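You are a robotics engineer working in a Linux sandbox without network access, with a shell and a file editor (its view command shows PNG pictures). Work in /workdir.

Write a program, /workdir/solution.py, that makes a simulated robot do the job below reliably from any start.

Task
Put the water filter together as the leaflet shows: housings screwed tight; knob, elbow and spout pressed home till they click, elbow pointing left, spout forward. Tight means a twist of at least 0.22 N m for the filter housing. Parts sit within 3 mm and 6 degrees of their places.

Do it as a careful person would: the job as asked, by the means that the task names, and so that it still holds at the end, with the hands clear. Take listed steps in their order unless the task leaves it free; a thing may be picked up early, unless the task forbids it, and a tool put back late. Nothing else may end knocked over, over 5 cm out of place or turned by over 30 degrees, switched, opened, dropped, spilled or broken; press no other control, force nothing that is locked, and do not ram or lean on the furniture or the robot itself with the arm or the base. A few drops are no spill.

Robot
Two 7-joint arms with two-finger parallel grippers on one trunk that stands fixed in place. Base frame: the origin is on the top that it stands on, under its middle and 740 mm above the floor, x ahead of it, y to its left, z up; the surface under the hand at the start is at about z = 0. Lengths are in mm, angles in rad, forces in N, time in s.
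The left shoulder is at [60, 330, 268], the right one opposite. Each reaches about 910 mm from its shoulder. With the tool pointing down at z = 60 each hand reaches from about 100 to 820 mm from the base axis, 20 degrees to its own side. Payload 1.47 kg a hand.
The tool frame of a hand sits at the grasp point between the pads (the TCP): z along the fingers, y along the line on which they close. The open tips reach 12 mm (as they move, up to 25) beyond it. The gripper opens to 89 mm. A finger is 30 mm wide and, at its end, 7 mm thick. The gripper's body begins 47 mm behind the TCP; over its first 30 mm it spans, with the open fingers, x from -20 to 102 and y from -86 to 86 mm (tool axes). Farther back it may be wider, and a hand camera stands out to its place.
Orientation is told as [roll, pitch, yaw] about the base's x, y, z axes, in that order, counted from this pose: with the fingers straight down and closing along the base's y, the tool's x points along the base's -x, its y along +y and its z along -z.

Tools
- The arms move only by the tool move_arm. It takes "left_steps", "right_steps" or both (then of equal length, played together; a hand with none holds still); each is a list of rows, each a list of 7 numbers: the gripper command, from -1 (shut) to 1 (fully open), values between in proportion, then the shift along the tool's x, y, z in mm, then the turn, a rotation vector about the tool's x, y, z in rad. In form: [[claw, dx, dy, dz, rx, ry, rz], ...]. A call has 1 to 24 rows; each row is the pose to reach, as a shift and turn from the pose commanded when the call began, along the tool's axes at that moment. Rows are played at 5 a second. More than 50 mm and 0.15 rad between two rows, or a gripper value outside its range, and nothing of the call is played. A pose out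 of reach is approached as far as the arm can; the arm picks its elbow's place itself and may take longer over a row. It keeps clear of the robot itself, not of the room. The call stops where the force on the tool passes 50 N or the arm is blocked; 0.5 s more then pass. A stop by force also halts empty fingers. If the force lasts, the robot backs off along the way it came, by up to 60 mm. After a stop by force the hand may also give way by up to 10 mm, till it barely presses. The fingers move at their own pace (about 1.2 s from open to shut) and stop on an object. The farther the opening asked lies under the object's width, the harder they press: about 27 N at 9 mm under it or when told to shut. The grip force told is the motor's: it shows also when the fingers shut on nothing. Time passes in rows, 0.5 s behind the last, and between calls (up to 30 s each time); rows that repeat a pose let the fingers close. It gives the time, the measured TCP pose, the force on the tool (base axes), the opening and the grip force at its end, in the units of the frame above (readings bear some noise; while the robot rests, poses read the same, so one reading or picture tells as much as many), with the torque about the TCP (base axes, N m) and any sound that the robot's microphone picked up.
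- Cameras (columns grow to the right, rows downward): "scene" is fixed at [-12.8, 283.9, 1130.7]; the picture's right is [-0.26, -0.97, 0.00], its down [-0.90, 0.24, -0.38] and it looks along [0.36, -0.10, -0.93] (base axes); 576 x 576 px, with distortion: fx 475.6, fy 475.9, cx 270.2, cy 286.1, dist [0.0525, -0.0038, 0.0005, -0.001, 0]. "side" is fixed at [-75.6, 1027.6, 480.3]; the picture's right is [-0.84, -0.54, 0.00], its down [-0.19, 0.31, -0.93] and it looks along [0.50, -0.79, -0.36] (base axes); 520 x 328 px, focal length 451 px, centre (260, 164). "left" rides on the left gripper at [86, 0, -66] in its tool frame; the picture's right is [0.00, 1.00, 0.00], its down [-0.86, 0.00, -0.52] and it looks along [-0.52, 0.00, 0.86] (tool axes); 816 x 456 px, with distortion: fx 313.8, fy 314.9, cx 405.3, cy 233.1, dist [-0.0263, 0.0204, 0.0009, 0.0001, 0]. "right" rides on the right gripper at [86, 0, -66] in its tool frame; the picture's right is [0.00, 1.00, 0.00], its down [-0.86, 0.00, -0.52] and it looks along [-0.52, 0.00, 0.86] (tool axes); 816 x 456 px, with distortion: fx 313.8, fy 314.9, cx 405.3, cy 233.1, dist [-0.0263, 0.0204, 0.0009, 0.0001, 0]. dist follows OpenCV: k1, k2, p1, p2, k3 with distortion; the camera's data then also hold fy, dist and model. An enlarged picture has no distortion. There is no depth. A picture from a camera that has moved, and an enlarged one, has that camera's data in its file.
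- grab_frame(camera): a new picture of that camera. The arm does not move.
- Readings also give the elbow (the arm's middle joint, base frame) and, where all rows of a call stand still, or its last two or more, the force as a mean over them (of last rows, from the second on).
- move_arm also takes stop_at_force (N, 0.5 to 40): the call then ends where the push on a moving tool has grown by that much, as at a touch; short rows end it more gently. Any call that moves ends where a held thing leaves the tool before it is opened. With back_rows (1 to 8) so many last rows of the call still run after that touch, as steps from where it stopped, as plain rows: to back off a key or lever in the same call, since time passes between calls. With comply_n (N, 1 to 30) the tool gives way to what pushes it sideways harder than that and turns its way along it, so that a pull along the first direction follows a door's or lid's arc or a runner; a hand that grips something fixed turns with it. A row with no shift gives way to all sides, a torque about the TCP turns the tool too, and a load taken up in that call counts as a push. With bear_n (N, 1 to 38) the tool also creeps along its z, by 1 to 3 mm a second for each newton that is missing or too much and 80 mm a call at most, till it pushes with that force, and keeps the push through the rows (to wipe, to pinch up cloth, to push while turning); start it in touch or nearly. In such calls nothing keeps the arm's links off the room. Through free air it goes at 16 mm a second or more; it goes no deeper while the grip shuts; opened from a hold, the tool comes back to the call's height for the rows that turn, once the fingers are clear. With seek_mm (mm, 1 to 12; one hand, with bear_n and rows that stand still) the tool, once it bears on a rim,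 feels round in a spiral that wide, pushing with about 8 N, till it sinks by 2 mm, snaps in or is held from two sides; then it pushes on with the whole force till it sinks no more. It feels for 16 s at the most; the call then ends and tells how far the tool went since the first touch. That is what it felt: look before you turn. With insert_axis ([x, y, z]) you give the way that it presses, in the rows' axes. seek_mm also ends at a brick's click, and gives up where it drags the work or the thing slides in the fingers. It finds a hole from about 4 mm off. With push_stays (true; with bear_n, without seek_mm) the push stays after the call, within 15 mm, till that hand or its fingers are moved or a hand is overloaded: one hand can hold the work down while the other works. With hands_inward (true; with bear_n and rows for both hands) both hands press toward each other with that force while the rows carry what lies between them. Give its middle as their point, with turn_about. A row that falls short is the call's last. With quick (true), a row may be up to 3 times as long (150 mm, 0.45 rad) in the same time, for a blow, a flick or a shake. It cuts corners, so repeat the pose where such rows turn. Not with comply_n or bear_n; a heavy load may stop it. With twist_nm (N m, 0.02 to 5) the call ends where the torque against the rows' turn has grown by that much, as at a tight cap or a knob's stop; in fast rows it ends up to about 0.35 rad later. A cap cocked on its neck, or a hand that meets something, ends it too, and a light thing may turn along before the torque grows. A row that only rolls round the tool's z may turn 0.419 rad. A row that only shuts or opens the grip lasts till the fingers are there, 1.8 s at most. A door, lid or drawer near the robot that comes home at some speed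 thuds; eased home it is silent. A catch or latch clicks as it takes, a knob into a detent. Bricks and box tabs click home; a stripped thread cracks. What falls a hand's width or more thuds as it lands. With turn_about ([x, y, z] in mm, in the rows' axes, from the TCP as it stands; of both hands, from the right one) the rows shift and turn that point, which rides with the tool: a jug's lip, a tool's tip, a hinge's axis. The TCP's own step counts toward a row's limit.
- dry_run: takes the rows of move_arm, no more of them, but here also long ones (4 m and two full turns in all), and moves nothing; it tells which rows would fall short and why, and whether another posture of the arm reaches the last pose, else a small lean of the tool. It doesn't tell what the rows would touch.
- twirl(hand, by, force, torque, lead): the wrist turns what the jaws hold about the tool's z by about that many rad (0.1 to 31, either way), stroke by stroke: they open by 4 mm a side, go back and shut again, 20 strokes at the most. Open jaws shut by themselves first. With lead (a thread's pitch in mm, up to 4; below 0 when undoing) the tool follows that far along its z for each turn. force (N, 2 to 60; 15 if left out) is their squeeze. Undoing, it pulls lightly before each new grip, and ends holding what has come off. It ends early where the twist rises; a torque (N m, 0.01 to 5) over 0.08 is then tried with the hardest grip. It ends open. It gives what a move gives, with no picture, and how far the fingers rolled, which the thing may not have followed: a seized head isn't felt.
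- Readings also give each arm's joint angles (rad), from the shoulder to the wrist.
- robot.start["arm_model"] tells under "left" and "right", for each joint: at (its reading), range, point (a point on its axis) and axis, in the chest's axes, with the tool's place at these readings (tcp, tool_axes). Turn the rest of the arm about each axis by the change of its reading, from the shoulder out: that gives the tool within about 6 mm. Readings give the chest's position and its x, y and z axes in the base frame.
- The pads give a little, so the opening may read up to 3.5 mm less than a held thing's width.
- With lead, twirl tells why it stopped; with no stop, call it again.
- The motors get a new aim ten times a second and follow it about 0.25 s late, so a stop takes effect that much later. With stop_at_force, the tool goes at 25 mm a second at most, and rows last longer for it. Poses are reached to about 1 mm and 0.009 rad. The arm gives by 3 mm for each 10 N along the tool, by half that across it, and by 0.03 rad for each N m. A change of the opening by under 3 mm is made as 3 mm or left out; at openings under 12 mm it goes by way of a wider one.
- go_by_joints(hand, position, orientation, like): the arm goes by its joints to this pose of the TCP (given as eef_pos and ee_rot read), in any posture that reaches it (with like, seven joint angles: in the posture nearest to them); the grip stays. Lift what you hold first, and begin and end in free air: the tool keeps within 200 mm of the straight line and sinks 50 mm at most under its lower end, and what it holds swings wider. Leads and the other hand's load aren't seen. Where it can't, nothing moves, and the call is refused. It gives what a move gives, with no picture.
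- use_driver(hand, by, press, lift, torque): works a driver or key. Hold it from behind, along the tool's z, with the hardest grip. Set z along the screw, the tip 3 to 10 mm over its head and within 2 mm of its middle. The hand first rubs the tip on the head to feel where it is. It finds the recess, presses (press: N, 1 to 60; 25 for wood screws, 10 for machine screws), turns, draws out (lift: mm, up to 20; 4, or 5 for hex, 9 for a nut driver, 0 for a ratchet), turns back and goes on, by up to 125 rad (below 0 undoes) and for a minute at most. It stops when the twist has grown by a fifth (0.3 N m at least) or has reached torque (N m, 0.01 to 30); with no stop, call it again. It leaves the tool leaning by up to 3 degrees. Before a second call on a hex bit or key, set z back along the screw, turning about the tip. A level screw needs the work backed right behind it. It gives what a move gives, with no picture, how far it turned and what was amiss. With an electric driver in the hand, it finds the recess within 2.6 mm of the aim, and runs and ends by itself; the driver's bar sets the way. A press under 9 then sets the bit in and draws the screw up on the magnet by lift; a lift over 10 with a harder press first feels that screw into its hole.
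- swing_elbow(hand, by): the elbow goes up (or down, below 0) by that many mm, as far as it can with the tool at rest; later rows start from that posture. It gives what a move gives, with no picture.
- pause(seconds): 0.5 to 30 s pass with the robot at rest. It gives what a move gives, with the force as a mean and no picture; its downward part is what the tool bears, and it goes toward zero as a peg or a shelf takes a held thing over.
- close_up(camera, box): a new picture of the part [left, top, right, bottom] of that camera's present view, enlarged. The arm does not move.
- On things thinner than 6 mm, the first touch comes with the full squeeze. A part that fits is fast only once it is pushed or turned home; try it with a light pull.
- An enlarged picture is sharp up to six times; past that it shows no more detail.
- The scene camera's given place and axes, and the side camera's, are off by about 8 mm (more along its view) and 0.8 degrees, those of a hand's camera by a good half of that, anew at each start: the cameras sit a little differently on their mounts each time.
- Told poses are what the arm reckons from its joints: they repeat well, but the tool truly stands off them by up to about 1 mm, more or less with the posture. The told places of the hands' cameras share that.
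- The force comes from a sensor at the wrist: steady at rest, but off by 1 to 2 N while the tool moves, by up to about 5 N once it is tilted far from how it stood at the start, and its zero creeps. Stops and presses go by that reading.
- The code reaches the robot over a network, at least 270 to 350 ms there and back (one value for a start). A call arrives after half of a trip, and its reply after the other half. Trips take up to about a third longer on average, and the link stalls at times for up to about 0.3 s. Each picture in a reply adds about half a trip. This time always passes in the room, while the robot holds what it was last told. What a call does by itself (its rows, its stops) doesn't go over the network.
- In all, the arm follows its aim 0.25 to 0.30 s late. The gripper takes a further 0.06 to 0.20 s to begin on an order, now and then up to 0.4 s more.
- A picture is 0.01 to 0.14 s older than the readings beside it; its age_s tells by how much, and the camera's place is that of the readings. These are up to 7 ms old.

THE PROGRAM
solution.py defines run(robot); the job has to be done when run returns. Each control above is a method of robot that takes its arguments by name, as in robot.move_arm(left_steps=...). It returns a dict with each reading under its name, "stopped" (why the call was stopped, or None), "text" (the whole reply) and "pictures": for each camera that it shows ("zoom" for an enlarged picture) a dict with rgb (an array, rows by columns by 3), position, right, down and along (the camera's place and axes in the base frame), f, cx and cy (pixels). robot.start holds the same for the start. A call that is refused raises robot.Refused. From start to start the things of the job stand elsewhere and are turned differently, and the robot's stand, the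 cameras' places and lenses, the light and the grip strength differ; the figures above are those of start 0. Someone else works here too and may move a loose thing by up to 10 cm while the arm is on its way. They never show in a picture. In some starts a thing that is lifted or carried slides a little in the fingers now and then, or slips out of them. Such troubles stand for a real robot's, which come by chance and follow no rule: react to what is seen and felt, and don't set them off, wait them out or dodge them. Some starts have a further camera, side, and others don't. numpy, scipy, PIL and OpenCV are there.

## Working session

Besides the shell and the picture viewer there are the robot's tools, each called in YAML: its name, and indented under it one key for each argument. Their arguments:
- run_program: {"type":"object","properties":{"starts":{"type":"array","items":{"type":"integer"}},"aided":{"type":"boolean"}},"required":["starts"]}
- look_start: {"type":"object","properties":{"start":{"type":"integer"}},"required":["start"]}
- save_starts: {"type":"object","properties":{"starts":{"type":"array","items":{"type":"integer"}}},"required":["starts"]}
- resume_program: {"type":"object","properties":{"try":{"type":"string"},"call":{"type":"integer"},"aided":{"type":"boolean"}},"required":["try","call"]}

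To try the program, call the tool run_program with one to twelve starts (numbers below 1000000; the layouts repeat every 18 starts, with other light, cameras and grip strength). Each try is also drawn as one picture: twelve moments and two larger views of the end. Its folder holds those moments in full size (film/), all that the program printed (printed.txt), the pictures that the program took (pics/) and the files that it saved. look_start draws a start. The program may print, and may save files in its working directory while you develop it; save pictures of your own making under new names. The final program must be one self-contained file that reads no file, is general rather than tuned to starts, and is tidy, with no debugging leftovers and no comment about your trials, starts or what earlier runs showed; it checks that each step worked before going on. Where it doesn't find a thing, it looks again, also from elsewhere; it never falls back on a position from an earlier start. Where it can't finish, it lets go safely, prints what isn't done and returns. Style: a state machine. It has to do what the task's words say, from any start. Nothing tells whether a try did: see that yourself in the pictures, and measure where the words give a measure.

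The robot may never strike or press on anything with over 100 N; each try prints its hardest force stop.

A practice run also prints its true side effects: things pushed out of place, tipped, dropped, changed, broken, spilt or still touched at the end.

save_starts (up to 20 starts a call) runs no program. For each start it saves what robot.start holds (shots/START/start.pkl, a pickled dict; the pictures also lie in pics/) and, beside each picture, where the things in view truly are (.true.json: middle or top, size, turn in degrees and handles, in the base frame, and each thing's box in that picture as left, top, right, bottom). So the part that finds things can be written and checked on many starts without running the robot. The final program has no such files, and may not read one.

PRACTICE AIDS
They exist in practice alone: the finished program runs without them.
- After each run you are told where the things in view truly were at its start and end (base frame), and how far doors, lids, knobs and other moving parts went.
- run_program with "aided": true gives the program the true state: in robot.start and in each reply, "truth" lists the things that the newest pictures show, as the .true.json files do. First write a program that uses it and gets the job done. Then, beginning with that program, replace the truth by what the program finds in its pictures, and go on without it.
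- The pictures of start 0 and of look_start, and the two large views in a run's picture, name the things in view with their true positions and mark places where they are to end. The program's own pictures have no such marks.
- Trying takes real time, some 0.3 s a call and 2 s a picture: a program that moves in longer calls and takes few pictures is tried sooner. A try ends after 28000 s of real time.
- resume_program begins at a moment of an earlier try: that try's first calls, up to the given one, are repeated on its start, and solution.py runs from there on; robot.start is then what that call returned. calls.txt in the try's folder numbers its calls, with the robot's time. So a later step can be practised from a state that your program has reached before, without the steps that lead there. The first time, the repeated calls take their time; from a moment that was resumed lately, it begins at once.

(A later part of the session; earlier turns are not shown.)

```bash
cd /workdir/dev; sed -n 1,450p pa_job.py
```

```text
# --------------------------------------------------------------------------------------
# The job
# --------------------------------------------------------------------------------------


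class State(enum.Enum):
    CALIBRATE, SURVEY, MAKE_ROOM, INSPECT, CHOOSE, NUDGE, APPROACH, GRIP, DRAG, CARRY, ALIGN, TAP = range(12)
    PRESS, TAMP, DROP, SLIDE, SCREW, SET_DOWN, RELEASE, VERIFY, RECOVER, GIVE_UP, PARK, DONE = range(12, 24)


@dataclass(eq=False)
class Goal:
    """Where a part is to go, in the frame of its host: the filter, a holder or the floor."""

    kind: Kind
    places: list            # any of them will do
    entry: float            # how far above its place the part first meets the host
    fasten: State
    stop: float = 0.0       # how far above its place the hand brings it


def step(kind, seat, entry, fasten, stop=0.0):
    return Goal(kind, spins(kind, seat), entry, fasten, stop)


STEPS = [
    step(KNOB, frame((*STEM, 36)), 10, State.PRESS),
    *(step(SEAL, frame((*port, 32)), 30, State.DROP, stop=14) for port in PORTS.values()),
    *(step(CARTRIDGES[name], frame((*port, 46)), 16, State.SLIDE) for name, port in PORTS.items()),
    *(step(HOUSING, frame((*port, 36.5)), 95.5, State.SCREW) for port in PORTS.values()),
    step(ELBOW, frame((*INLET, 48)) @ turn(Z, np.pi), 14, State.PRESS),
    step(SPOUT, frame((*OUTLET, 48)) @ turn(Z, -np.pi / 2), 14, State.PRESS),
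]

# Where the left hand's camera looks over the table from: x, y, z, yaw, slant; the right one's are mirrored.
STATIONS = [(300, 680, 430, 1.5, 0.3), (300, 600, 430, 1.5, 0.3), (380, 500, 430, 1.5, 0.6),
            (380, 100, 430, 1.0, 0.3), (440, 300, 430, 0.0, 0.6), (380, 200, 430, -1.0, 0.3)]
FURTHER_STATIONS = [(240, 520, 380, 0.5, 0.3), (420, 600, 380, 0.0, 0.5), (420, 400, 400, -0.3, 0.0),
                    (280, 150, 380, -0.5, 0.3), (400, 40, 400, -0.4, 0.5)]

# The ways by which the bare base may be slid to make room for the hand; the short ones first.
SHIFTS = [0 * X] + [way * turn(Z, np.pi + angle)[:3, 0]
                    for way in (20, 30, 38) for angle in (0, 0.8, -0.8, 1.6, -1.6, 2.4, -2.4, 3.1)]


def with_part(assembly, done):
    """The filter once a step is done."""
    seat = done.places[0]
    return replace(assembly, edges=assembly.edges + moved_shape(seat, done.kind.edges if done.kind is not SEAL else []),
                   solids=assembly.solids + moved(seat, done.kind.solids))


def station_pose(arm, x, y, z, yaw, slant):
    return looking_from((x, y * arm.side, z), yaw * arm.side, slant)


def looking_from(eye, yaw, slant):
    """The tool's pose that has the camera at the eye and the fingers slanting toward the heading yaw."""
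    return frame(eye) @ turn(Z, yaw + np.pi) @ turn(Y, slant) @ DOWN @ frame(-CAMERA_MOUNT[:3, 3])


class Job:
    MOST_SETBACKS = 12      # in one step
    TIGHT = 0.45            # N m
    LEAD = 0.48             # mm that a housing sinks for a rad

    def __init__(self, robot):
        readings = dict(robot.start)
        self.robot = robot
        self.sounds = []            # of the push fits, in this step
        places = [picture["position"] for name, picture in readings["pictures"].items() if name in ("scene", "side")]
        cameras = [post(60, z - 60, z + 60, x, y) for x, y, z in places]
        self.arms = [Arm(robot, name, readings, self.sounds, cameras) for name in ("left", "right")]
        self.room = Room([post(70, 0, 330, *arm.linkage.shoulder[:2]) for arm in self.arms] + cameras)
        self.steps = list(STEPS)    # those still to do
        self.setbacks = 0           # in this step
        self.failures = collections.Counter()       # of each arm and grip, in this step
        self.is_tight = False       # whether this step's housing was felt to be
        self.misfits = 0            # how often the part has failed to go in since it was picked up
        self.trouble = None         # where something last went wrong
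        self.shift = None           # by which the base is slid, once that is decided
        self.arm = self.arms[0]     # the arm at work
        self.part = self.grip = None
        self.held = None            # the held part's pose in the tool's frame
        self.host = self.goal = None
        self.place = None           # the one of the goal's places that was chosen

    def run(self, state=State.CALIBRATE):
        while state is not State.DONE:
            try:
                state = getattr(self, "on_" + state.name.lower())()
            except (Setback, self.robot.Refused) as setback:
                print(f"{state.name.lower()}: {setback}")
                state = {State.GIVE_UP: State.PARK, State.PARK: State.DONE}.get(state, State.RECOVER)
                self.setbacks += 1
                self.failures[self.arm, self.grip] += 1

    # ---- What is known ----

    @property
    def step(self):
        return self.steps[0]

    @property
    def seat(self):
        return self.room.base.pose @ self.step.places[0]

    def is_base_known(self):
        return self.room.base is not None and self.room.base.is_sure

    def offsets(self, pose):
        """How far a part stands beside its seat, how far above it, and by what angle it leans or points astray."""
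        offset = inverse(self.seat) @ pose
        angle = np.arccos(min(offset[2, 2], 1)) if self.step.kind.is_round else abs(rotvec(offset)[2])
        return np.hypot(*offset[:2, 3]), offset[2, 3], angle

    def is_placed(self, pose):
        beside, above, angle = self.offsets(pose)
        return beside < 2.8 and abs(above) < (4 if self.step.fasten is State.PRESS else 2.8) and angle < 0.09

    def is_fastened(self):
        if self.step.fasten is State.PRESS:
            return self.sounds[-1:] in (["snap"], ["click"])
        return self.is_tight or self.step.fasten is not State.SCREW

    def has_entered(self, pose):
        """Whether the fitting already guides a part at this pose."""
        beside, above, _ = self.offsets(pose)
        play, upright = (9, 0.97) if self.step.kind is HOUSING else (4, 0.99)
        return self.step.kind is not SEAL and beside < play and -5 < above < self.step.entry - 4 and pose[2, 2] > upright

    def is_lined_up(self, pose):
        """Whether a part at this pose only needs pressing home."""
        leeway = min(0.03 + 0.008 * self.setbacks, 0.07)
        return self.has_entered(pose) and (self.step.kind.is_round or self.offsets(pose)[2] < leeway)

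    def may_swing(self):
        """Whether the held part would swing between the fingers if it were slid about on a rim."""
        return self.part.kind is SPOUT or self.grip.point[0] != 0

    def over_place(self, height, beside=(0, 0)):
        """The tool's pose that has the held part this high over its place."""
        return raised(self.host.pose @ self.place @ frame((*beside, 0)), height) @ inverse(self.held)

    def height_left(self):
        return self.arm.aim[2, 3] - self.over_place(0)[2, 3]

    def tip_offset(self, tool):
        """How far the held part's tip is beside its hole with the tool at this pose."""
        return apply(inverse(self.host.pose @ self.place) @ tool @ self.held, -self.goal.entry * Z)[:2]

    def holds(self, arm):
        return arm is self.arm and self.held is not None

    def has_lost_part(self):
        return self.held is not None and abs(self.arm.opening - self.grip.width) > 4

    def obstacles(self, arm, solids):
        """What an arm has to keep clear of: these solids and the other arm, out of the way."""
        return Solids(solids + [solid for other in self.arms if other is not arm for solid in other.solids(other.parked)])

    def riding_points(self, arm):
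        points = hand_skin(round(arm.opening))
        return np.r_[points, apply(self.held, self.part.kind.skin)] if self.holds(arm) else points

    # ---- Planning ----

    def penalty(self, arm, grip):
        return 4 * self.failures[arm, grip] ** 2

    def rate_pick(self, arm, grip, part, others):
        """The merit of taking a part from among the other solids, and the part's pose that goes with it."""
        places, sights = spins(part.kind, part.pose), part.skin[::5]
        merit, index = best_place(arm, part.kind, grip, places, self.obstacles(arm, others), lambda _: sights, 110)
        return merit - self.penalty(arm, grip), places[index or 0]

    def rate_put(self, arm, grip, host, goal, others):
        """The merit of bringing a part to a goal among the other solids, and the place that goes with it."""
        if grip.is_makeshift and host.kind is not FLOOR:
            return -np.inf, goal.places[0]
        places = [raised(host.pose @ place, goal.stop + 8 * grip.is_makeshift) for place in goal.places]
        obstacles = self.obstacles(arm, others + off_axis(host.solids, places[0]))
        marks = apply(host.pose, np.reshape(host.kind.marks, (-1, 3)))
        stroke = STROKE if goal.fasten is State.SCREW and grip.is_straight else 0.0
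        merit, index = best_place(arm, goal.kind, grip, places, obstacles,
                                  lambda place: marks if len(marks) else place[None, :3, 3],
                                  goal.entry + 55 - goal.stop, stroke)
        return merit, goal.places[index or 0]

    def ways_to_pick(self, parts, give):
        """The merits, poses, arms, grips and parts of all picks, if the fingers may brush things by give."""
        picks = [(*self.rate_pick(arm, grip, part, slimmed(self.room.solids(without=[part]), give)), arm, grip, part)
                 for part in parts for arm in self.arms for grip in GRIPS[part.kind]]
        return sorted((pick for pick in picks if pick[0] > -np.inf), key=lambda pick: -pick[0])

    def ways_to_fit(self, base, goal, others):
        """The arms and grips that have room to do a step on the filter."""
        choice = [grip for grip in GRIPS[goal.kind] if grip.is_straight or goal.fasten is not State.SCREW]
        return ((arm, grip) for grip in choice for arm in self.arms
                if grip.cost < 10 and self.rate_put(arm, grip, base, goal, others)[0] > -np.inf)

    def ways_to_finish(self, part):
        """The options for a part that stands in its fitting; a push fit that is lined up is best tamped."""
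        kind = part.kind
        choice = [grip for grip in GRIPS[kind] if grip.is_straight or kind is not HOUSING]
        if self.is_lined_up(part.pose):
            choice += TAMPS.get(kind, [])
        for arm, grip in itertools.product(self.arms, choice):
            merit, place = self.best_destination(arm, grip, part, [(self.room.base, self.step)])[:2]
            upright = self.room.base.pose @ place if kind.is_round else levelled(part.pose)
            lean = turn(np.cross(upright[:3, 2], part.pose[:3, 2]), kind is HOUSING)
            yield (merit - self.penalty(arm, grip) + 12 * (grip.width == 0),
                   arm, grip, part, frame(part.pose[:3, 3], (lean @ upright)[:3, :3]))

    def ways_to_nudge(self, part):
        """The arms, grips, tool poses and shifts for sliding a low, round part into the open; the best first."""
        points, others = part.skin, self.room.solids(without=[part])
        if np.ptp(points[:, 2]) > 65 or self.has_entered(part.pose) or not part.kind.is_round:
            return
        top = np.r_[part.middle[:2], points[:, 2].max()]
        options = [(*self.rate_pick(arm, grip, Thing(SPOT, frame(top)), others), arm, grip)
                   for arm in self.arms for grip in NUDGES]
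        options = sorted((option for option in options if option[0] > -np.inf), key=lambda option: -option[0])
        walls = Solids([replace(solid, is_floor=False)
                        for solid in self.room.covers([part], self.room.floor_height(part.middle))])
        least = min(walls.gap(points), 0) - 2.5
        shifts = [way * turn(Z, yaw)[:3, 0] for way in (25, 45, 70) for yaw in all_round(16)]
        for shift in sorted(shifts, key=lambda shift: 0.2 * np.linalg.norm(shift) - walls.gap(points + shift)):
            if all(walls.gap(points + step) > least for step in spaced(0 * X, shift, 8)):
                for _, pose, arm, grip in options:
                    if best_place(arm, SPOT, grip, [frame(shift) @ pose], self.obstacles(arm, others),
                                  lambda _: top[None], 110)[0] > -np.inf:
                        yield arm, grip, pose @ grip.tool, shift

    def has_room(self, pose):
        """Whether every step could be done with the base at this pose; a part in a holder has to come straight."""
        base, others = Thing(BASE, pose), self.room.fixed_solids()
        for goal in self.steps:
            parts = self.room.all(goal.kind) if goal.kind in HOLDERS else []
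            if not any(all(self.rate_pick(arm, grip, part, others)[0] > -np.inf for part in parts)
                       for arm, grip in self.ways_to_fit(base, goal, others)):
                return False
            base.kind = with_part(base.kind, goal)
        return True

    def floor_goals(self, part, arms):
        """For each way that a part can be laid down, the floor and a goal with free places on it."""
        kind, spots = part.kind, self.room.free_spots(part, arms)
        for rest in kind.rests + kind.leans:
            if rest[2, 2] > -0.5 and spots:
                places = [frame(spot) @ turn(Z, yaw) @ place for spot in spots for yaw in all_round(12)
                          for place in spins(kind, rest, 1 if rest[2, 2] > 0.5 else 2)]
                yield [(Thing(FLOOR, frame()), Goal(kind, places, 0, State.SET_DOWN))]

    def destinations(self, part, arm):
        """Lists of hosts and goals for a part: its seat, then places from which it can be taken to an earlier one."""
        kind, earlier = part.kind, [(self.room.base, self.step)]
        yield earlier
        ways = list(self.ways_to_fit(*earlier[0], self.room.solids(without=[part, self.room.base])))
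        fitters = [fitter for fitter, _ in ways] or [arm]
        obstacles = {each: self.obstacles(each, self.room.solids(without=[part])) for each in self.arms}

        def is_handy(pose):
            return any(best_place(each, kind, grip, spins(kind, pose, 12), obstacles[each],
                                  lambda place: place[None, :3, 3], 110)[0] > -np.inf for each, grip in ways)

        stages = list(self.floor_goals(part, {arm, arm if arm in fitters else fitters[0]}))
        if kind in HOLDERS:
            stages.insert(0, [(holder, Goal(kind, [turn(Z, yaw) for yaw in all_round(8)], 14, State.SLIDE))
                              for holder in self.room.free_holders(part)])
        for stage in stages:
            choice = []
            for host, goal in stage:
                if places := list(itertools.islice((place for place in goal.places if is_handy(host.pose @ place)), 48)):
                    choice.append((host, replace(goal, places=places)))
            yield choice
            earlier = earlier + choice
            ways = [way for way in itertools.product(self.arms, GRIPS[kind])
                    if self.best_destination(*way, part, earlier)[0] > -np.inf]

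    def best_destination(self, arm, grip, part, choice):
        rated = [(*self.rate_put(arm, grip, host, goal, self.room.solids(without=[part, host])), host, goal)
                 for host, goal in choice]
        return max(rated, key=lambda entry: entry[0], default=[-np.inf])

    def take_up(self, options):
        """Settle on the best option that an arm can get to: (merit, arm, grip, part, the part's pose).

        Tell whether there is any.
        """
        for merit, arm, grip, part, pose in sorted(options, key=lambda option: -option[0])[:8]:
            angles, leeway = arm.linkage.solve(grip.lookout(part.kind, pose))
            routes = arm.routes(arm.parked, angles[0], self.obstacles(arm, self.room.solids()), hand_skin(89))
            if merit > -np.inf and leeway[0] > 0 and any(routes):
                self.change_to(arm)
                self.grip, self.part, part.pose = grip, part, pose
                return True
        return False

    # ---- Moving ----

    def change_to(self, arm):
        if arm is not self.arm:
            self.park(self.arm)
            self.arm = arm

    def travel(self, arm, goal):
        others = [solid for other in self.arms if other is not arm for solid in other.solids()]
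        arm.travel(goal, Solids(self.room.solids() + others), self.riding_points(arm))
        self.check_hold()

    def park(self, arm):
        if distance(arm.pose, arm.parking) > 10:
            self.travel(arm, arm.parking)

    def go(self, goal, **manner):
        """Move the tool to the goal, making up for what it misses as long as nothing pushes it."""
        arm = self.arm
        for _ in range(3):
            if stopped := arm.go(goal, **manner):
                raise Setback(stopped)
            self.check_hold()
            if distance(arm.pose, goal) < (3 if self.held is None else 8):
                return
            if np.linalg.norm(arm.read("wrist_force")) > 10:
                break
            arm.aim = arm.pose
        if distance(arm.pose, goal) > 8:
            raise Setback(f"the {arm.name} arm falls short")

    def lower(self, goal, force, step):
        """Go toward the goal till the tool meets something; tell whether it did."""
        touched = self.arm.go(goal, step, stop_at_force=force)
        self.check_hold()
        return bool(touched)

    def point_home(self):
        """Turn the held part about its plug till it points the way of its place."""
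        part = self.arm.pose @ self.held
        pivot, angle = frame(part[:3, 3]), rotvec(self.host.pose @ self.place @ inverse(part))[2]
        if abs(angle) > 0.025:
            self.go(pivot @ turn(Z, angle) @ inverse(pivot) @ self.arm.aim, step=2)

    def check_hold(self):
        if self.has_lost_part():
            raise Setback(f"the {self.part.kind.name} is not in the fingers")

    def carry(self, destinations):
        """Bring the part high over the first destination that has room for it."""
        for choice in destinations:
            merit, *chosen = self.best_destination(self.arm, self.grip, self.part, choice)
            if merit > -np.inf:
                self.place, self.host, self.goal = chosen
                return self.travel(self.arm, self.over_place(self.goal.entry + 55))
        raise Setback(f"there is no room for the {self.part.kind.name}")

    def sink(self, height, force):
        """Lower the part to this height above its place, or till it meets this force; tell whether it is there."""
        for margin, step in ((12, 4), (0, 1.5)):
            way = self.height_left() - height - margin
            if way > 1 and self.lower(raised(self.arm.aim, -way), force, step):
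                break
        return self.height_left() < height + 2.5

    def insert(self, height):
        """Lower the part to this height above its place, feeling for the hole if it catches on the rim."""
        free = self.arm.read("wrist_force")
        if not self.may_swing() and not self.sink(height, 5):
            self.measure_hold()
            if self.height_left() > height + 2.5:
                self.arm.play(np.zeros((2, 6)), bear_n=9, seek_mm=4, insert_axis=(-self.arm.pose[2, :3]).tolist())
                self.arm.ease(free)
        if not self.sink(height, 7):
            raise Setback(f"the {self.part.kind.name} does not go in")

    def set_on_thread(self):
        """Lower the housing onto its thread; if it catches on the boss's rim, try a little aside."""
        arm, self.host.pose = self.arm, levelled(self.host.pose)
        if (arm.pose @ self.held)[2, 2] < 0.999 and self.height_left() < 20:
            self.go(raised(arm.aim, 5))
            self.go(self.over_place(14), step=2)
        self.insert(12)
        above = raised(arm.aim, 12 - self.height_left())
        for aside in [*(1.7 * turn(Z, angle)[:3, 0] for angle in all_round(6)[[0, 2, 4, 1, 3, 5]]), 0 * X]:
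            self.sink(4, 3)
            if self.height_left() < 8.1:
                return
            self.go(raised(arm.aim, 2.5))
            self.go(frame(aside) @ above)
        self.sink(4, 4)

    def push_home(self, force, way):
        """Push down over this way with this force at the most, and ease off; tell whether the part has clicked."""
        free = self.arm.read("wrist_force")
        self.lower(raised(self.arm.aim, -way - 0.6 * force), force, 1.2)
        self.arm.ease(free)
        return self.is_fastened()

    def tighten(self, zero):
        """Turn on in small steps; tell whether the twist has reached the measure."""
        self.arm.call("pause", self.arm.aim, seconds=0.5)
        for _ in range(14):
            if self.arm.read("torque")[2] - zero > self.TIGHT:
                return True
            self.arm.play([(0, 0, 0, 0, 0, 0.025)] * 3)
        return False

    def let_go(self):
        """Open the fingers and draw them back off the part."""
        if self.held is not None and not self.has_lost_part():
            self.room.put(self.part, self.arm.pose @ self.held)
        self.held = None
        if self.arm.opening < self.grip.width + SPARE - 2:
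            self.arm.set_opening(self.grip.width + SPARE)
        self.go(backed(self.arm.aim, self.grip.way_out(self.part.kind)), step=12)

    # ---- Looking ----

    def look(self, arm, around=None):
        view = arm.look(around)
        return view.behind(moved(arm.pose @ self.held, self.part.kind.solids)) if self.holds(arm) else view

    def look_round(self, point, height, around=None):
        """Views of a point from up to three sides, by the arm that has the most room there."""
        covers = Solids([solid for solid in self.room.solids() if Solids([solid]).gap(point[None]) > 20])

        def poses_for(arm):
            obstacles, sides, poses = self.obstacles(arm, self.room.solids()), [], []
            for rise, lean, yaw in itertools.product((0, 60, 120), (-0.5, -0.2, 0.3), all_round(12)):
                side = -np.tan(lean) * turn(Z, yaw)[:3, 0]
                eye = point + (height + rise) * (Z + side)
                if all(unit(side) @ other < 0.1 for other in sides) and not covers.hides(eye, point[None])[0]:
                    pose = looking_from(eye, yaw, lean + 0.75 * CAMERA_SLANT)
                    angles, leeway = arm.linkage.solve(pose)
                    if leeway[0] > 0.1 and arm.gaps(angles, obstacles, self.riding_points(arm))[0] > 25:
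                        sides.append(unit(side))
                        poses.append(pose)
            return poses[:3]

        choice = [self.arm] if self.held is not None else sorted(self.arms, key=lambda arm: -arm.side * point[1])
        arm, poses = max(((arm, poses_for(arm)) for arm in choice), key=lambda entry: min(len(entry[1]), 2))
        self.change_to(arm)
        return self.look_from(arm, poses, around)

    def look_from(self, arm, poses, around=None):
        """Views from those of the poses that the arm can get to."""
        views = []
        for pose in poses:
```

```bash
cd /workdir/dev; sed -n 450,893p pa_job.py
```

```text
        for pose in poses:
            with contextlib.suppress(NoWay):
                self.travel(arm, pose)
                if not self.holds(arm) and arm.opening < 50:
                    arm.set_opening(FULL_OPENING)
                views.append(self.look(arm, around))
        return views

    def find_again(self, thing, view, spread, least=0.33):
        """Refine a thing's pose from a close view; what is hardly in view and cannot roll off stays as it was known."""
        found = fit_middle(thing.kind, thing.pose, spread, [view.behind(self.room.covers(without=[thing]))])
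        if thing is self.room.base and found.expected < 100 and found.count < 40:
            return
        if thing is self.part and self.has_entered(thing.pose) and found.expected < 40:
            return
        if found.merit < least or found.pose[:3, 2] @ thing.pose[:3, 2] < 0:
            self.room.mistrust(thing)
            self.trouble = thing.middle
            raise Setback(f"the {thing.kind.name} is not where it was")
        thing.pose = self.room.on_floor(thing.kind, found.pose)

    def find_host(self, way):
        """Look at what is to take the part; it may be off by this way."""
        host = self.host
        if host.kind is HOLDER:
            view = self.look(self.arm, box_corners(host.skin.min(0) - 15, host.skin.max(0) + 15))
            self.find_again(host, view, (way, way, 2, 0, 0, 0), least=0.2)
        elif host.kind is not FLOOR:
            host.pose = levelled(host.pose)
            self.find_again(host, self.look(self.arm), (way, way, 2, 0.01, 0.01, way / 200), least=0.3)

    def fit_held(self, shape, view, spread, drop=0.0, **manner):
        """Fit the held part's pose; it may have slid across, along and down from the pinch, or turned about it."""
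        pinch, closing = frame(self.grip.point), self.arm.pose[:3, 1]
        level = unit(np.cross(closing, Z))
        found = fit(moved_shape(inverse(pinch), shape), raised(self.arm.pose @ self.held @ pinch, -drop), spread,
                    [view.behind(self.room.covers())], np.c_[level, closing, np.cross(level, closing)], **manner)
        return replace(found, pose=found.pose @ inverse(pinch))

    def measure_hold(self, slide=6.0):
        """See how the part sits in the fingers; it may have slid or swung between them."""
        kind, part = self.part.kind, self.arm.pose @ self.held
        view = self.arm.look(np.r_[apply(part, kind.skin), apply(raised(part, -12), kind.skin)])
        twist = 0 if kind.is_round else 0.08
        found = self.fit_held(kind.shape, view, (4, 1.5, slide, 0.04, 0.1, twist))
        for drop in (0, 14) if found.merit < 0.45 and slide > 1 else ():
            other = self.fit_held(kind.shape, view, (7, 1.5, 10, 0.04, 0.35, twist), drop)
            if other.merit > max(0.45, found.merit + 0.15) and other.count > found.count:
                found = other
        if found.merit > 0.17 and found.count > 15:
            self.held = inverse(self.arm.pose) @ found.pose
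        if kind is SPOUT:
            self.measure_swing()

    def measure_swing(self, also=()):
        """See from the spout's foot how it has swung; return the enlarged view, which shows these points too."""
        view = self.arm.look([*apply(self.arm.pose @ self.held, box_corners((-22, -12, -10), (22, 12, 40))), *also])
        found = self.fit_held(SPOUT_CLOSE_UP, view, (0, 2.5, 0, 0, 0.2, 0), grain=0.25, is_thin=True)
        if found.merit > 0.4:
            self.held = inverse(self.arm.pose) @ found.pose
        return view

    def sight_socket(self):
        """Hold the spout beside its socket, and measure both in one enlarged picture."""
        base, aside = self.host, inverse(self.held)[:2, 1]
        self.go(self.over_place(self.goal.entry + 5, beside=26 * unit(aside * np.sign(aside.sum()))))
        socket = base.pose @ frame((*OUTLET, 0))
        view = self.measure_swing(also=apply(socket, box_corners((-14, -14, 32), (14, 14, 48))))
        view = view.behind(moved(self.arm.pose @ self.held, SPOUT.solids))
        found = fit(SOCKET, socket, (3, 3, 0, 0, 0, 0), [view], grain=0.2)
        if found.merit > 0.25:
            base.pose = found.pose @ inverse(socket) @ base.pose

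    # ---- The states ----

    def on_calibrate(self):
        """Take both arms out of the way, and see how their cameras sit on the hands."""
        for arm in sorted(self.arms, key=lambda arm: -arm.pose[2, 3]):
            self.park(arm)
        for arm in self.arms:
            arm.set_opening(FULL_OPENING)
            views = []
            for station in STATIONS[-2:]:
                with contextlib.suppress(NoWay):
                    self.travel(arm, station_pose(arm, *station))
                views += [arm.look(apply(arm.pose, box_corners((-16, 44 * side, -25), (16, 59 * side, 13))))
                          for side in (1, -1)]
            found = fit_mount(views, arm.opening)
            if found.merit > 0.5:
                arm.mount = found.pose
            self.park(arm)
        return State.SURVEY

    def on_survey(self):
        """Look for the filter and the parts that it still lacks: where something went wrong, then all over."""
        parts = [goal.kind for goal in self.steps[self.held is not None:]]
        needed = {self.step.kind} if self.setbacks else set(parts)
        views = []
        for stations in ([], STATIONS, FURTHER_STATIONS):
            if stations:
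                for arm in sorted(self.arms, key=lambda arm: arm is not self.arm):
                    views += self.look_from(arm, [station_pose(arm, *station) for station in stations])
                    self.park(arm)
            elif self.trouble is not None:
                views += self.look_round(self.trouble, 270)
            if views:
                self.room.survey(views, parts, self.step)
                if self.is_base_known() and all(len(self.room.all(kind)) >= parts.count(kind) for kind in needed):
                    break
        self.trouble = None
        if not self.is_base_known():
            raise Setback("the base is not to be seen")
        return State.CARRY if self.held is not None else State.MAKE_ROOM

    def on_make_room(self):
        """Decide whether the base has to be slid a little, so that the hands have room and reach for every step."""
        base = self.room.base
        if base.kind is not BASE or self.shift is not None:
            return State.INSPECT
        others = Solids(self.room.covers(without=[base]))
        shifts = [shift for shift in SHIFTS if not shift.any() or others.gap(base.skin + shift) > 5]
        has_room = functools.lru_cache(None)(lambda *shift: self.has_room(frame(shift) @ base.pose))
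        shift = next((shift for reserve in (7, 0) for shift in shifts
                      if has_room(*shift) and has_room(*(shift + reserve * X))), SHIFTS[0])
        solids = self.room.solids(without=[base])
        if shift.any() and self.take_up((self.rate_pick(arm, grip, base, solids)[0], arm, grip, base, base.pose)
                                        for arm in self.arms for grip in GRIPS[BASE]):
            self.shift = shift
            return State.APPROACH
        return State.INSPECT

    def on_inspect(self):
        """Have a close look at the step's parts where it matters how they lie and that is not sure."""
        for part in self.room.all(self.step.kind):
            if not part.is_sure:
                views = self.look_round(part.middle, 170, box_corners(part.skin.min(0) - 30, part.skin.max(0) + 30))
                if views and not self.room.find_closely(part, views, self.step):
                    self.trouble = None
                    raise Setback(f"the {part.kind.name} is not where it was")
        return State.CHOOSE

    def on_choose(self):
        """Choose the part, the arm and the grip: straight to the seat if it can be, else to a better place first."""
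        kind = self.step.kind
        parts, self.misfits = self.room.all(kind), 0
        for self.part in parts:
            if self.is_fastened() and self.is_placed(self.part.pose):
                self.room.things.remove(self.part)
                return self.next_step()
            if self.has_entered(self.part.pose) and self.take_up(self.ways_to_finish(self.part)):
                return State.APPROACH
        picks = self.ways_to_pick(parts, 0) or self.ways_to_pick(parts, 2.5)
        if all(self.failures[arm, grip] > 1 for *_, arm, grip, _ in picks) and any(map(any, map(self.ways_to_nudge, parts))):
            self.failures.clear()
            return State.NUDGE
        destinations = {(part, arm): self.destinations(part, arm) for *_, arm, _, part in picks}
        for stage in range(4):
            choices, options = {key: next(lists, []) for key, lists in destinations.items()}, []
            for merit, pose, arm, grip, part in picks:
                if sum(option[0] > merit + AMPLE + 9 - grip.cost for option in options) < 3:
                    options.append((merit + self.best_destination(arm, grip, part, choices[part, arm])[0],
                                    arm, grip, part, pose))
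            if self.take_up(options):
                return State.APPROACH
        return State.NUDGE

    def on_nudge(self):
        """Slide a part that is hemmed in, under the shut fingertips, to where the hand has room to take it."""
        kind, self.trouble = self.step.kind, None
        parts = self.room.all(kind)
        if not parts:
            self.room.phantoms.clear()
        for part in parts:
            self.room.mistrust(part)
        for part in parts:
            for arm, self.grip, tool, shift in self.ways_to_nudge(part):
                self.change_to(arm)
                self.part = None
                self.travel(arm, raised(tool, 110))
                arm.set_opening(0)
                self.lower(raised(tool, 12), 5, 12)
                if not self.lower(raised(tool, -7), 3, 1.5):
                    raise Setback(f"the {kind.name} is not where it was")
                self.go(raised(arm.aim, -1.8))
                self.lower(frame(shift) @ arm.aim, 20, 3)
                part.pose = frame((arm.pose - tool)[:3, 3] * (1, 1, 0)) @ part.pose
                self.go(raised(arm.aim, 90))
                return self.once_more()
        raise Setback(f"there is no room to take the {kind.name}" if parts else f"no {kind.name} is to be seen")

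    def on_approach(self):
        """Come down to the part in two stages, finding it anew at each."""
        part, arm = self.part, self.arm
        is_lying = abs(part.pose[2, 2]) < 0.9
        twist = 0.15 * (is_lying or not part.kind.is_round and not self.has_entered(part.pose))
        self.trouble = part.middle
        self.travel(arm, self.grip.lookout(part.kind, part.pose))
        arm.set_opening(self.grip.width + SPARE)
        view = arm.look(box_corners(part.skin.min(0) - 15, part.skin.max(0) + 15))
        self.find_again(part, view, (10, 10, 3, 0.03, 0.03, twist))
        self.go(backed(part.pose @ self.grip.tool, self.grip.way_out(part.kind)))
        if self.grip.width == 0:
            return State.TAMP
        self.find_again(part, arm.look(part.skin), (4, 4, 3, 0.04, 0.04, twist / 2), least=0.28)
        return State.GRIP

    def on_grip(self):
        arm, part = self.arm, self.part
        goal = part.pose @ self.grip.tool
        self.go(backed(goal, self.grip.way_out(part.kind) - 6))
        touched = self.lower(goal, 6, 4)
        if distance(arm.pose, goal) > 4:
            raise Setback(f"the fingers do not get to the {part.kind.name}")
        if touched:
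            self.go(raised(arm.aim, 0.5))
        arm.set_opening(0)
        if arm.opening > self.grip.width + 2:
            raise Setback(f"the fingers hold more than the {part.kind.name}")
        self.held = inverse(self.grip.tool)
        self.check_hold()
        if part is self.room.base:
            return State.DRAG
        self.room.things.remove(part)
        if self.has_entered(part.pose):
            self.host, self.goal = self.room.base, self.step
            self.place = max(self.step.places, key=lambda place: (self.host.pose @ place)[:3, 0] @ part.pose[:3, 0])
            return self.step.fasten
        self.go(raised(arm.aim, 20), step=8)
        self.go(raised(arm.aim, 35))
        return State.CARRY

    def on_drag(self):
        self.go(frame(self.shift) @ self.arm.aim, step=3)
        self.let_go()
        self.go(raised(self.arm.aim, 50))
        self.host = self.room.base
        self.find_host(12)
        return State.INSPECT

    def on_carry(self):
        """Bring the part over its seat; one that has twice failed to go in is put down, to be taken anew."""
        self.carry(itertools.islice(self.destinations(self.part, self.arm), int(self.misfits >= 2), None))
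        return State.ALIGN

    def on_align(self):
        """Find the host and the part in the fingers, from high up and again just over the place."""
        self.misfits += 1
        if self.part.kind is SPOUT and self.host.kind is not FLOOR:
            self.find_host(12)
            self.measure_hold(slide=1)
            return State.TAP
        for way, height in ((12, 12), (3, 4)):
            self.find_host(way)
            self.measure_hold()
            if self.lower(self.over_place(self.goal.entry + height), 6, 5):
                break
        return State.TAP if self.may_swing() and self.host.kind is not FLOOR else self.goal.fasten

    def on_tap(self):
        """Find the plug's hole by taps, each where it is likeliest.

        The first tap is meant for the rim, and tells how low the part hangs in the fingers.
        """
        arm, kind, entry, misses = self.arm, self.part.kind, self.goal.entry, []
        self.lower(self.over_place(entry + (18 if kind is SPOUT else 5), beside=(5.5, 5.5)), 6, 5)
        if not self.lower(self.over_place(entry - 12, beside=(5.5, 5.5)), 3, 1.5):
            raise Setback(f"the {kind.name} does not meet the rim")
        spots = np.array(list(itertools.product(np.linspace(-5, 5, 41), repeat=2)))
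        while len(misses) < 20:
            if not misses or self.height_left() > entry + 1:
                self.held = inverse(arm.pose) @ raised(arm.pose @ self.held, entry - self.height_left())
            self.go(raised(arm.aim, 3))
            if len(misses) % 5 == 0 and kind is SPOUT and self.goal is self.step:
                self.sight_socket()
            elif len(misses) % 5 == 0:
                self.measure_hold(slide=0.3)
            odds = -np.sum((spots / (2.0, 1.5)) ** 2, 1)
            for miss in misses:
                odds -= 4 * np.exp(-np.sum((spots - self.tip_offset(miss)) ** 2, 1) / 0.8)
            self.go(self.over_place(entry + 2.5, beside=spots[odds.argmax()]))
            self.sink(entry - 8, 3)
            if self.height_left() < entry - 0.8:
                self.sink(entry - 8, 6)
            if self.height_left() < entry - 4.5:
                self.measure_hold(slide=0.3)
                if np.linalg.norm(self.tip_offset(arm.pose)) > 8:
                    raise Setback(f"the {kind.name} has gone down beside the hole")
                return self.goal.fasten
            misses.append(arm.pose)
        raise Setback(f"the {kind.name} does not find the hole")

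    def on_press(self):
        """Press the knob, elbow or spout home till it clicks.

        Once home, a part turns no more; so the elbow, which the fingers hide, is first left to be looked at,
        and so is a spout that they hold from the side.
        """
        kind = self.part.kind
        may_be_astray = kind is ELBOW or kind is SPOUT and abs(self.grip.tool[1, 1]) < 0.9
        self.insert(3)
        if not kind.is_round:
            self.point_home()
        if not may_be_astray or self.is_lined_up(self.part.pose):
            for force, way in ((17, 3), (24, 1), (31, 1))[:3 if kind is SPOUT else 2]:
                if self.push_home(force, way):
                    break
        return State.RELEASE

    def on_tamp(self):
        """Press a part home from above, with the shut fingertips."""
        self.host, self.goal, self.place = self.room.base, self.step, self.step.places[0]
        self.arm.set_opening(0)
        self.go(raised(self.part.pose @ self.grip.tool, 6))
        self.push_home(32, 12)
        self.go(raised(self.arm.aim, 10))
        return State.RELEASE

    def on_drop(self):
        """Let the seal fall round the boss, then push it down with a finger on either side."""
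        self.lower(self.over_place(self.goal.stop), 4, 2)
        if self.height_left() > self.goal.stop + 8:
            raise Setback("the seal does not come down to the boss")
        astride = frame((self.host.pose @ self.place)[:3, :3] @ -self.grip.point * (1, 1, 0)) @ self.over_place(6.5)
        self.held = None
        self.arm.set_opening(15)
        self.go(raised(self.arm.aim, 26))
        self.go(raised(astride, 32))
        self.arm.set_opening(52)
        self.lower(astride, 14, 2.5)
        if self.arm.aim[2, 3] > astride[2, 3] + 4:
            raise Setback("the seal does not go down round the boss")
        return State.RELEASE

    def on_slide(self):
        """Lower a cartridge down its spigot, or a part into a holder, till it stands."""
        self.insert(2)
        if not self.lower(raised(self.arm.aim, -10), 4, 1.2):
            raise Setback(f"the {self.part.kind.name} met nothing to stand on")
        return State.RELEASE

    def on_screw(self):
        """Set the housing on its thread, turn it down stroke by stroke, then tighten it in small steps."""
        arm = self.arm
        self.set_on_thread()
        if not self.grip.is_straight:
            self.let_go()
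            return State.CHOOSE
        start = frame((arm.pose @ self.held)[:3, 3], levelled(self.host.pose @ self.place)[:3, :3]) @ self.grip.tool
        self.held, turned = inverse(self.grip.tool), 0.0
        while turned < 22:
            arm.set_opening(self.grip.width + 10)
            arm.go(raised(start, -self.LEAD * min(turned, 13)))
            zero = arm.read("torque")[2]
            arm.set_opening(0)
            self.check_hold()
            before = arm.pose
            stopped = arm.play([(0, 0, self.LEAD * angle, 0, 0, angle) for angle in np.linspace(0, STROKE, 9)[1:]],
                               bear_n=4, twist_nm=0.1)
            stroke = rotvec(inverse(before) @ arm.pose)[2]
            turned += stroke
            if stopped and stroke < STROKE - 0.3:
                self.is_tight = self.tighten(zero)
                if self.is_tight:
                    return State.RELEASE
                turned += 0.35
        raise Setback("the housing does not get tight")

    def on_set_down(self):
        if not self.lower(self.over_place(-22), 4, 1.5):
            raise Setback(f"the {self.part.kind.name} met nothing to stand on")
        return State.RELEASE

    def on_release(self):
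        self.let_go()
        self.room.put(self.part, self.host.pose @ self.place)
        self.part.is_sure = not self.grip.is_makeshift
        self.go(raised(self.arm.aim, 35))
        return State.VERIFY if self.goal is self.step else self.once_more()

    def on_verify(self):
        """See that the part sits in its place; where one view does not tell so, it is inspected."""
        part = self.part
        self.find_host(3)
        part.pose = self.host.pose @ self.place
        if self.is_fastened():
            view = self.arm.look(box_corners(part.skin.min(0) - 10, part.skin.max(0) + 10))
            found = fit_middle(part.kind, part.pose, (3, 3, 5, 0.08, 0.08, 0.15 * (not part.kind.is_round)),
                               [view.behind(self.room.covers(without=[part]))])
            if found.merit > 0.25 and self.is_placed(found.pose):
                self.room.things.remove(part)
                return self.next_step()
        part.is_sure = False
        self.failures[self.arm, self.grip] += 1
        return self.once_more()

    def once_more(self):
        self.setbacks += 1
        return State.INSPECT if self.setbacks <= self.MOST_SETBACKS else State.GIVE_UP

    def next_step(self):
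        base = self.room.base
        base.kind = self.room.assembly = with_part(base.kind, self.steps.pop(0))
        self.setbacks, self.trouble, self.is_tight = 0, None, False
        self.sounds.clear()
        self.failures.clear()
        return State.INSPECT if self.steps else State.PARK

    def on_recover(self):
        """Get the hand clear; try again with a part that is still well held, else look at things anew."""
        arm = self.arm
        if self.setbacks > self.MOST_SETBACKS:
            return State.GIVE_UP
        if self.held is not None:
            pose = arm.pose @ self.held
            if self.has_lost_part() or self.part is self.room.base or self.has_entered(pose):
                self.trouble = pose[:3, 3] * (1, 1, 0) + 20 * Z
                self.let_go()
        elif self.part and self.grip and distance(arm.pose, self.part.pose @ self.grip.tool) < 40:
            self.let_go()
        if arm.pose[2, 3] < 240:
            arm.go(raised(arm.aim, 40))
        if self.room.table is None:
            return State.CALIBRATE
        return State.CARRY if self.held is not None and self.is_base_known() else State.SURVEY

    def on_give_up(self):
        """Put down what is held."""
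        print("Not done:", ", ".join(goal.kind.name for goal in self.steps))
        if self.held is not None:
            if not self.has_lost_part() and not self.has_entered(self.arm.pose @ self.held):
                with contextlib.suppress(Setback, self.robot.Refused):
                    self.carry(self.floor_goals(self.part, [self.arm]))
                self.arm.go(raised(self.arm.aim, -self.arm.aim[2, 3]), step=4, stop_at_force=4)
            self.let_go()
        return State.PARK

    def on_park(self):
        for arm in self.arms:
            self.park(arm)
        return State.DONE


def run(robot):
    Job(robot).run()
```

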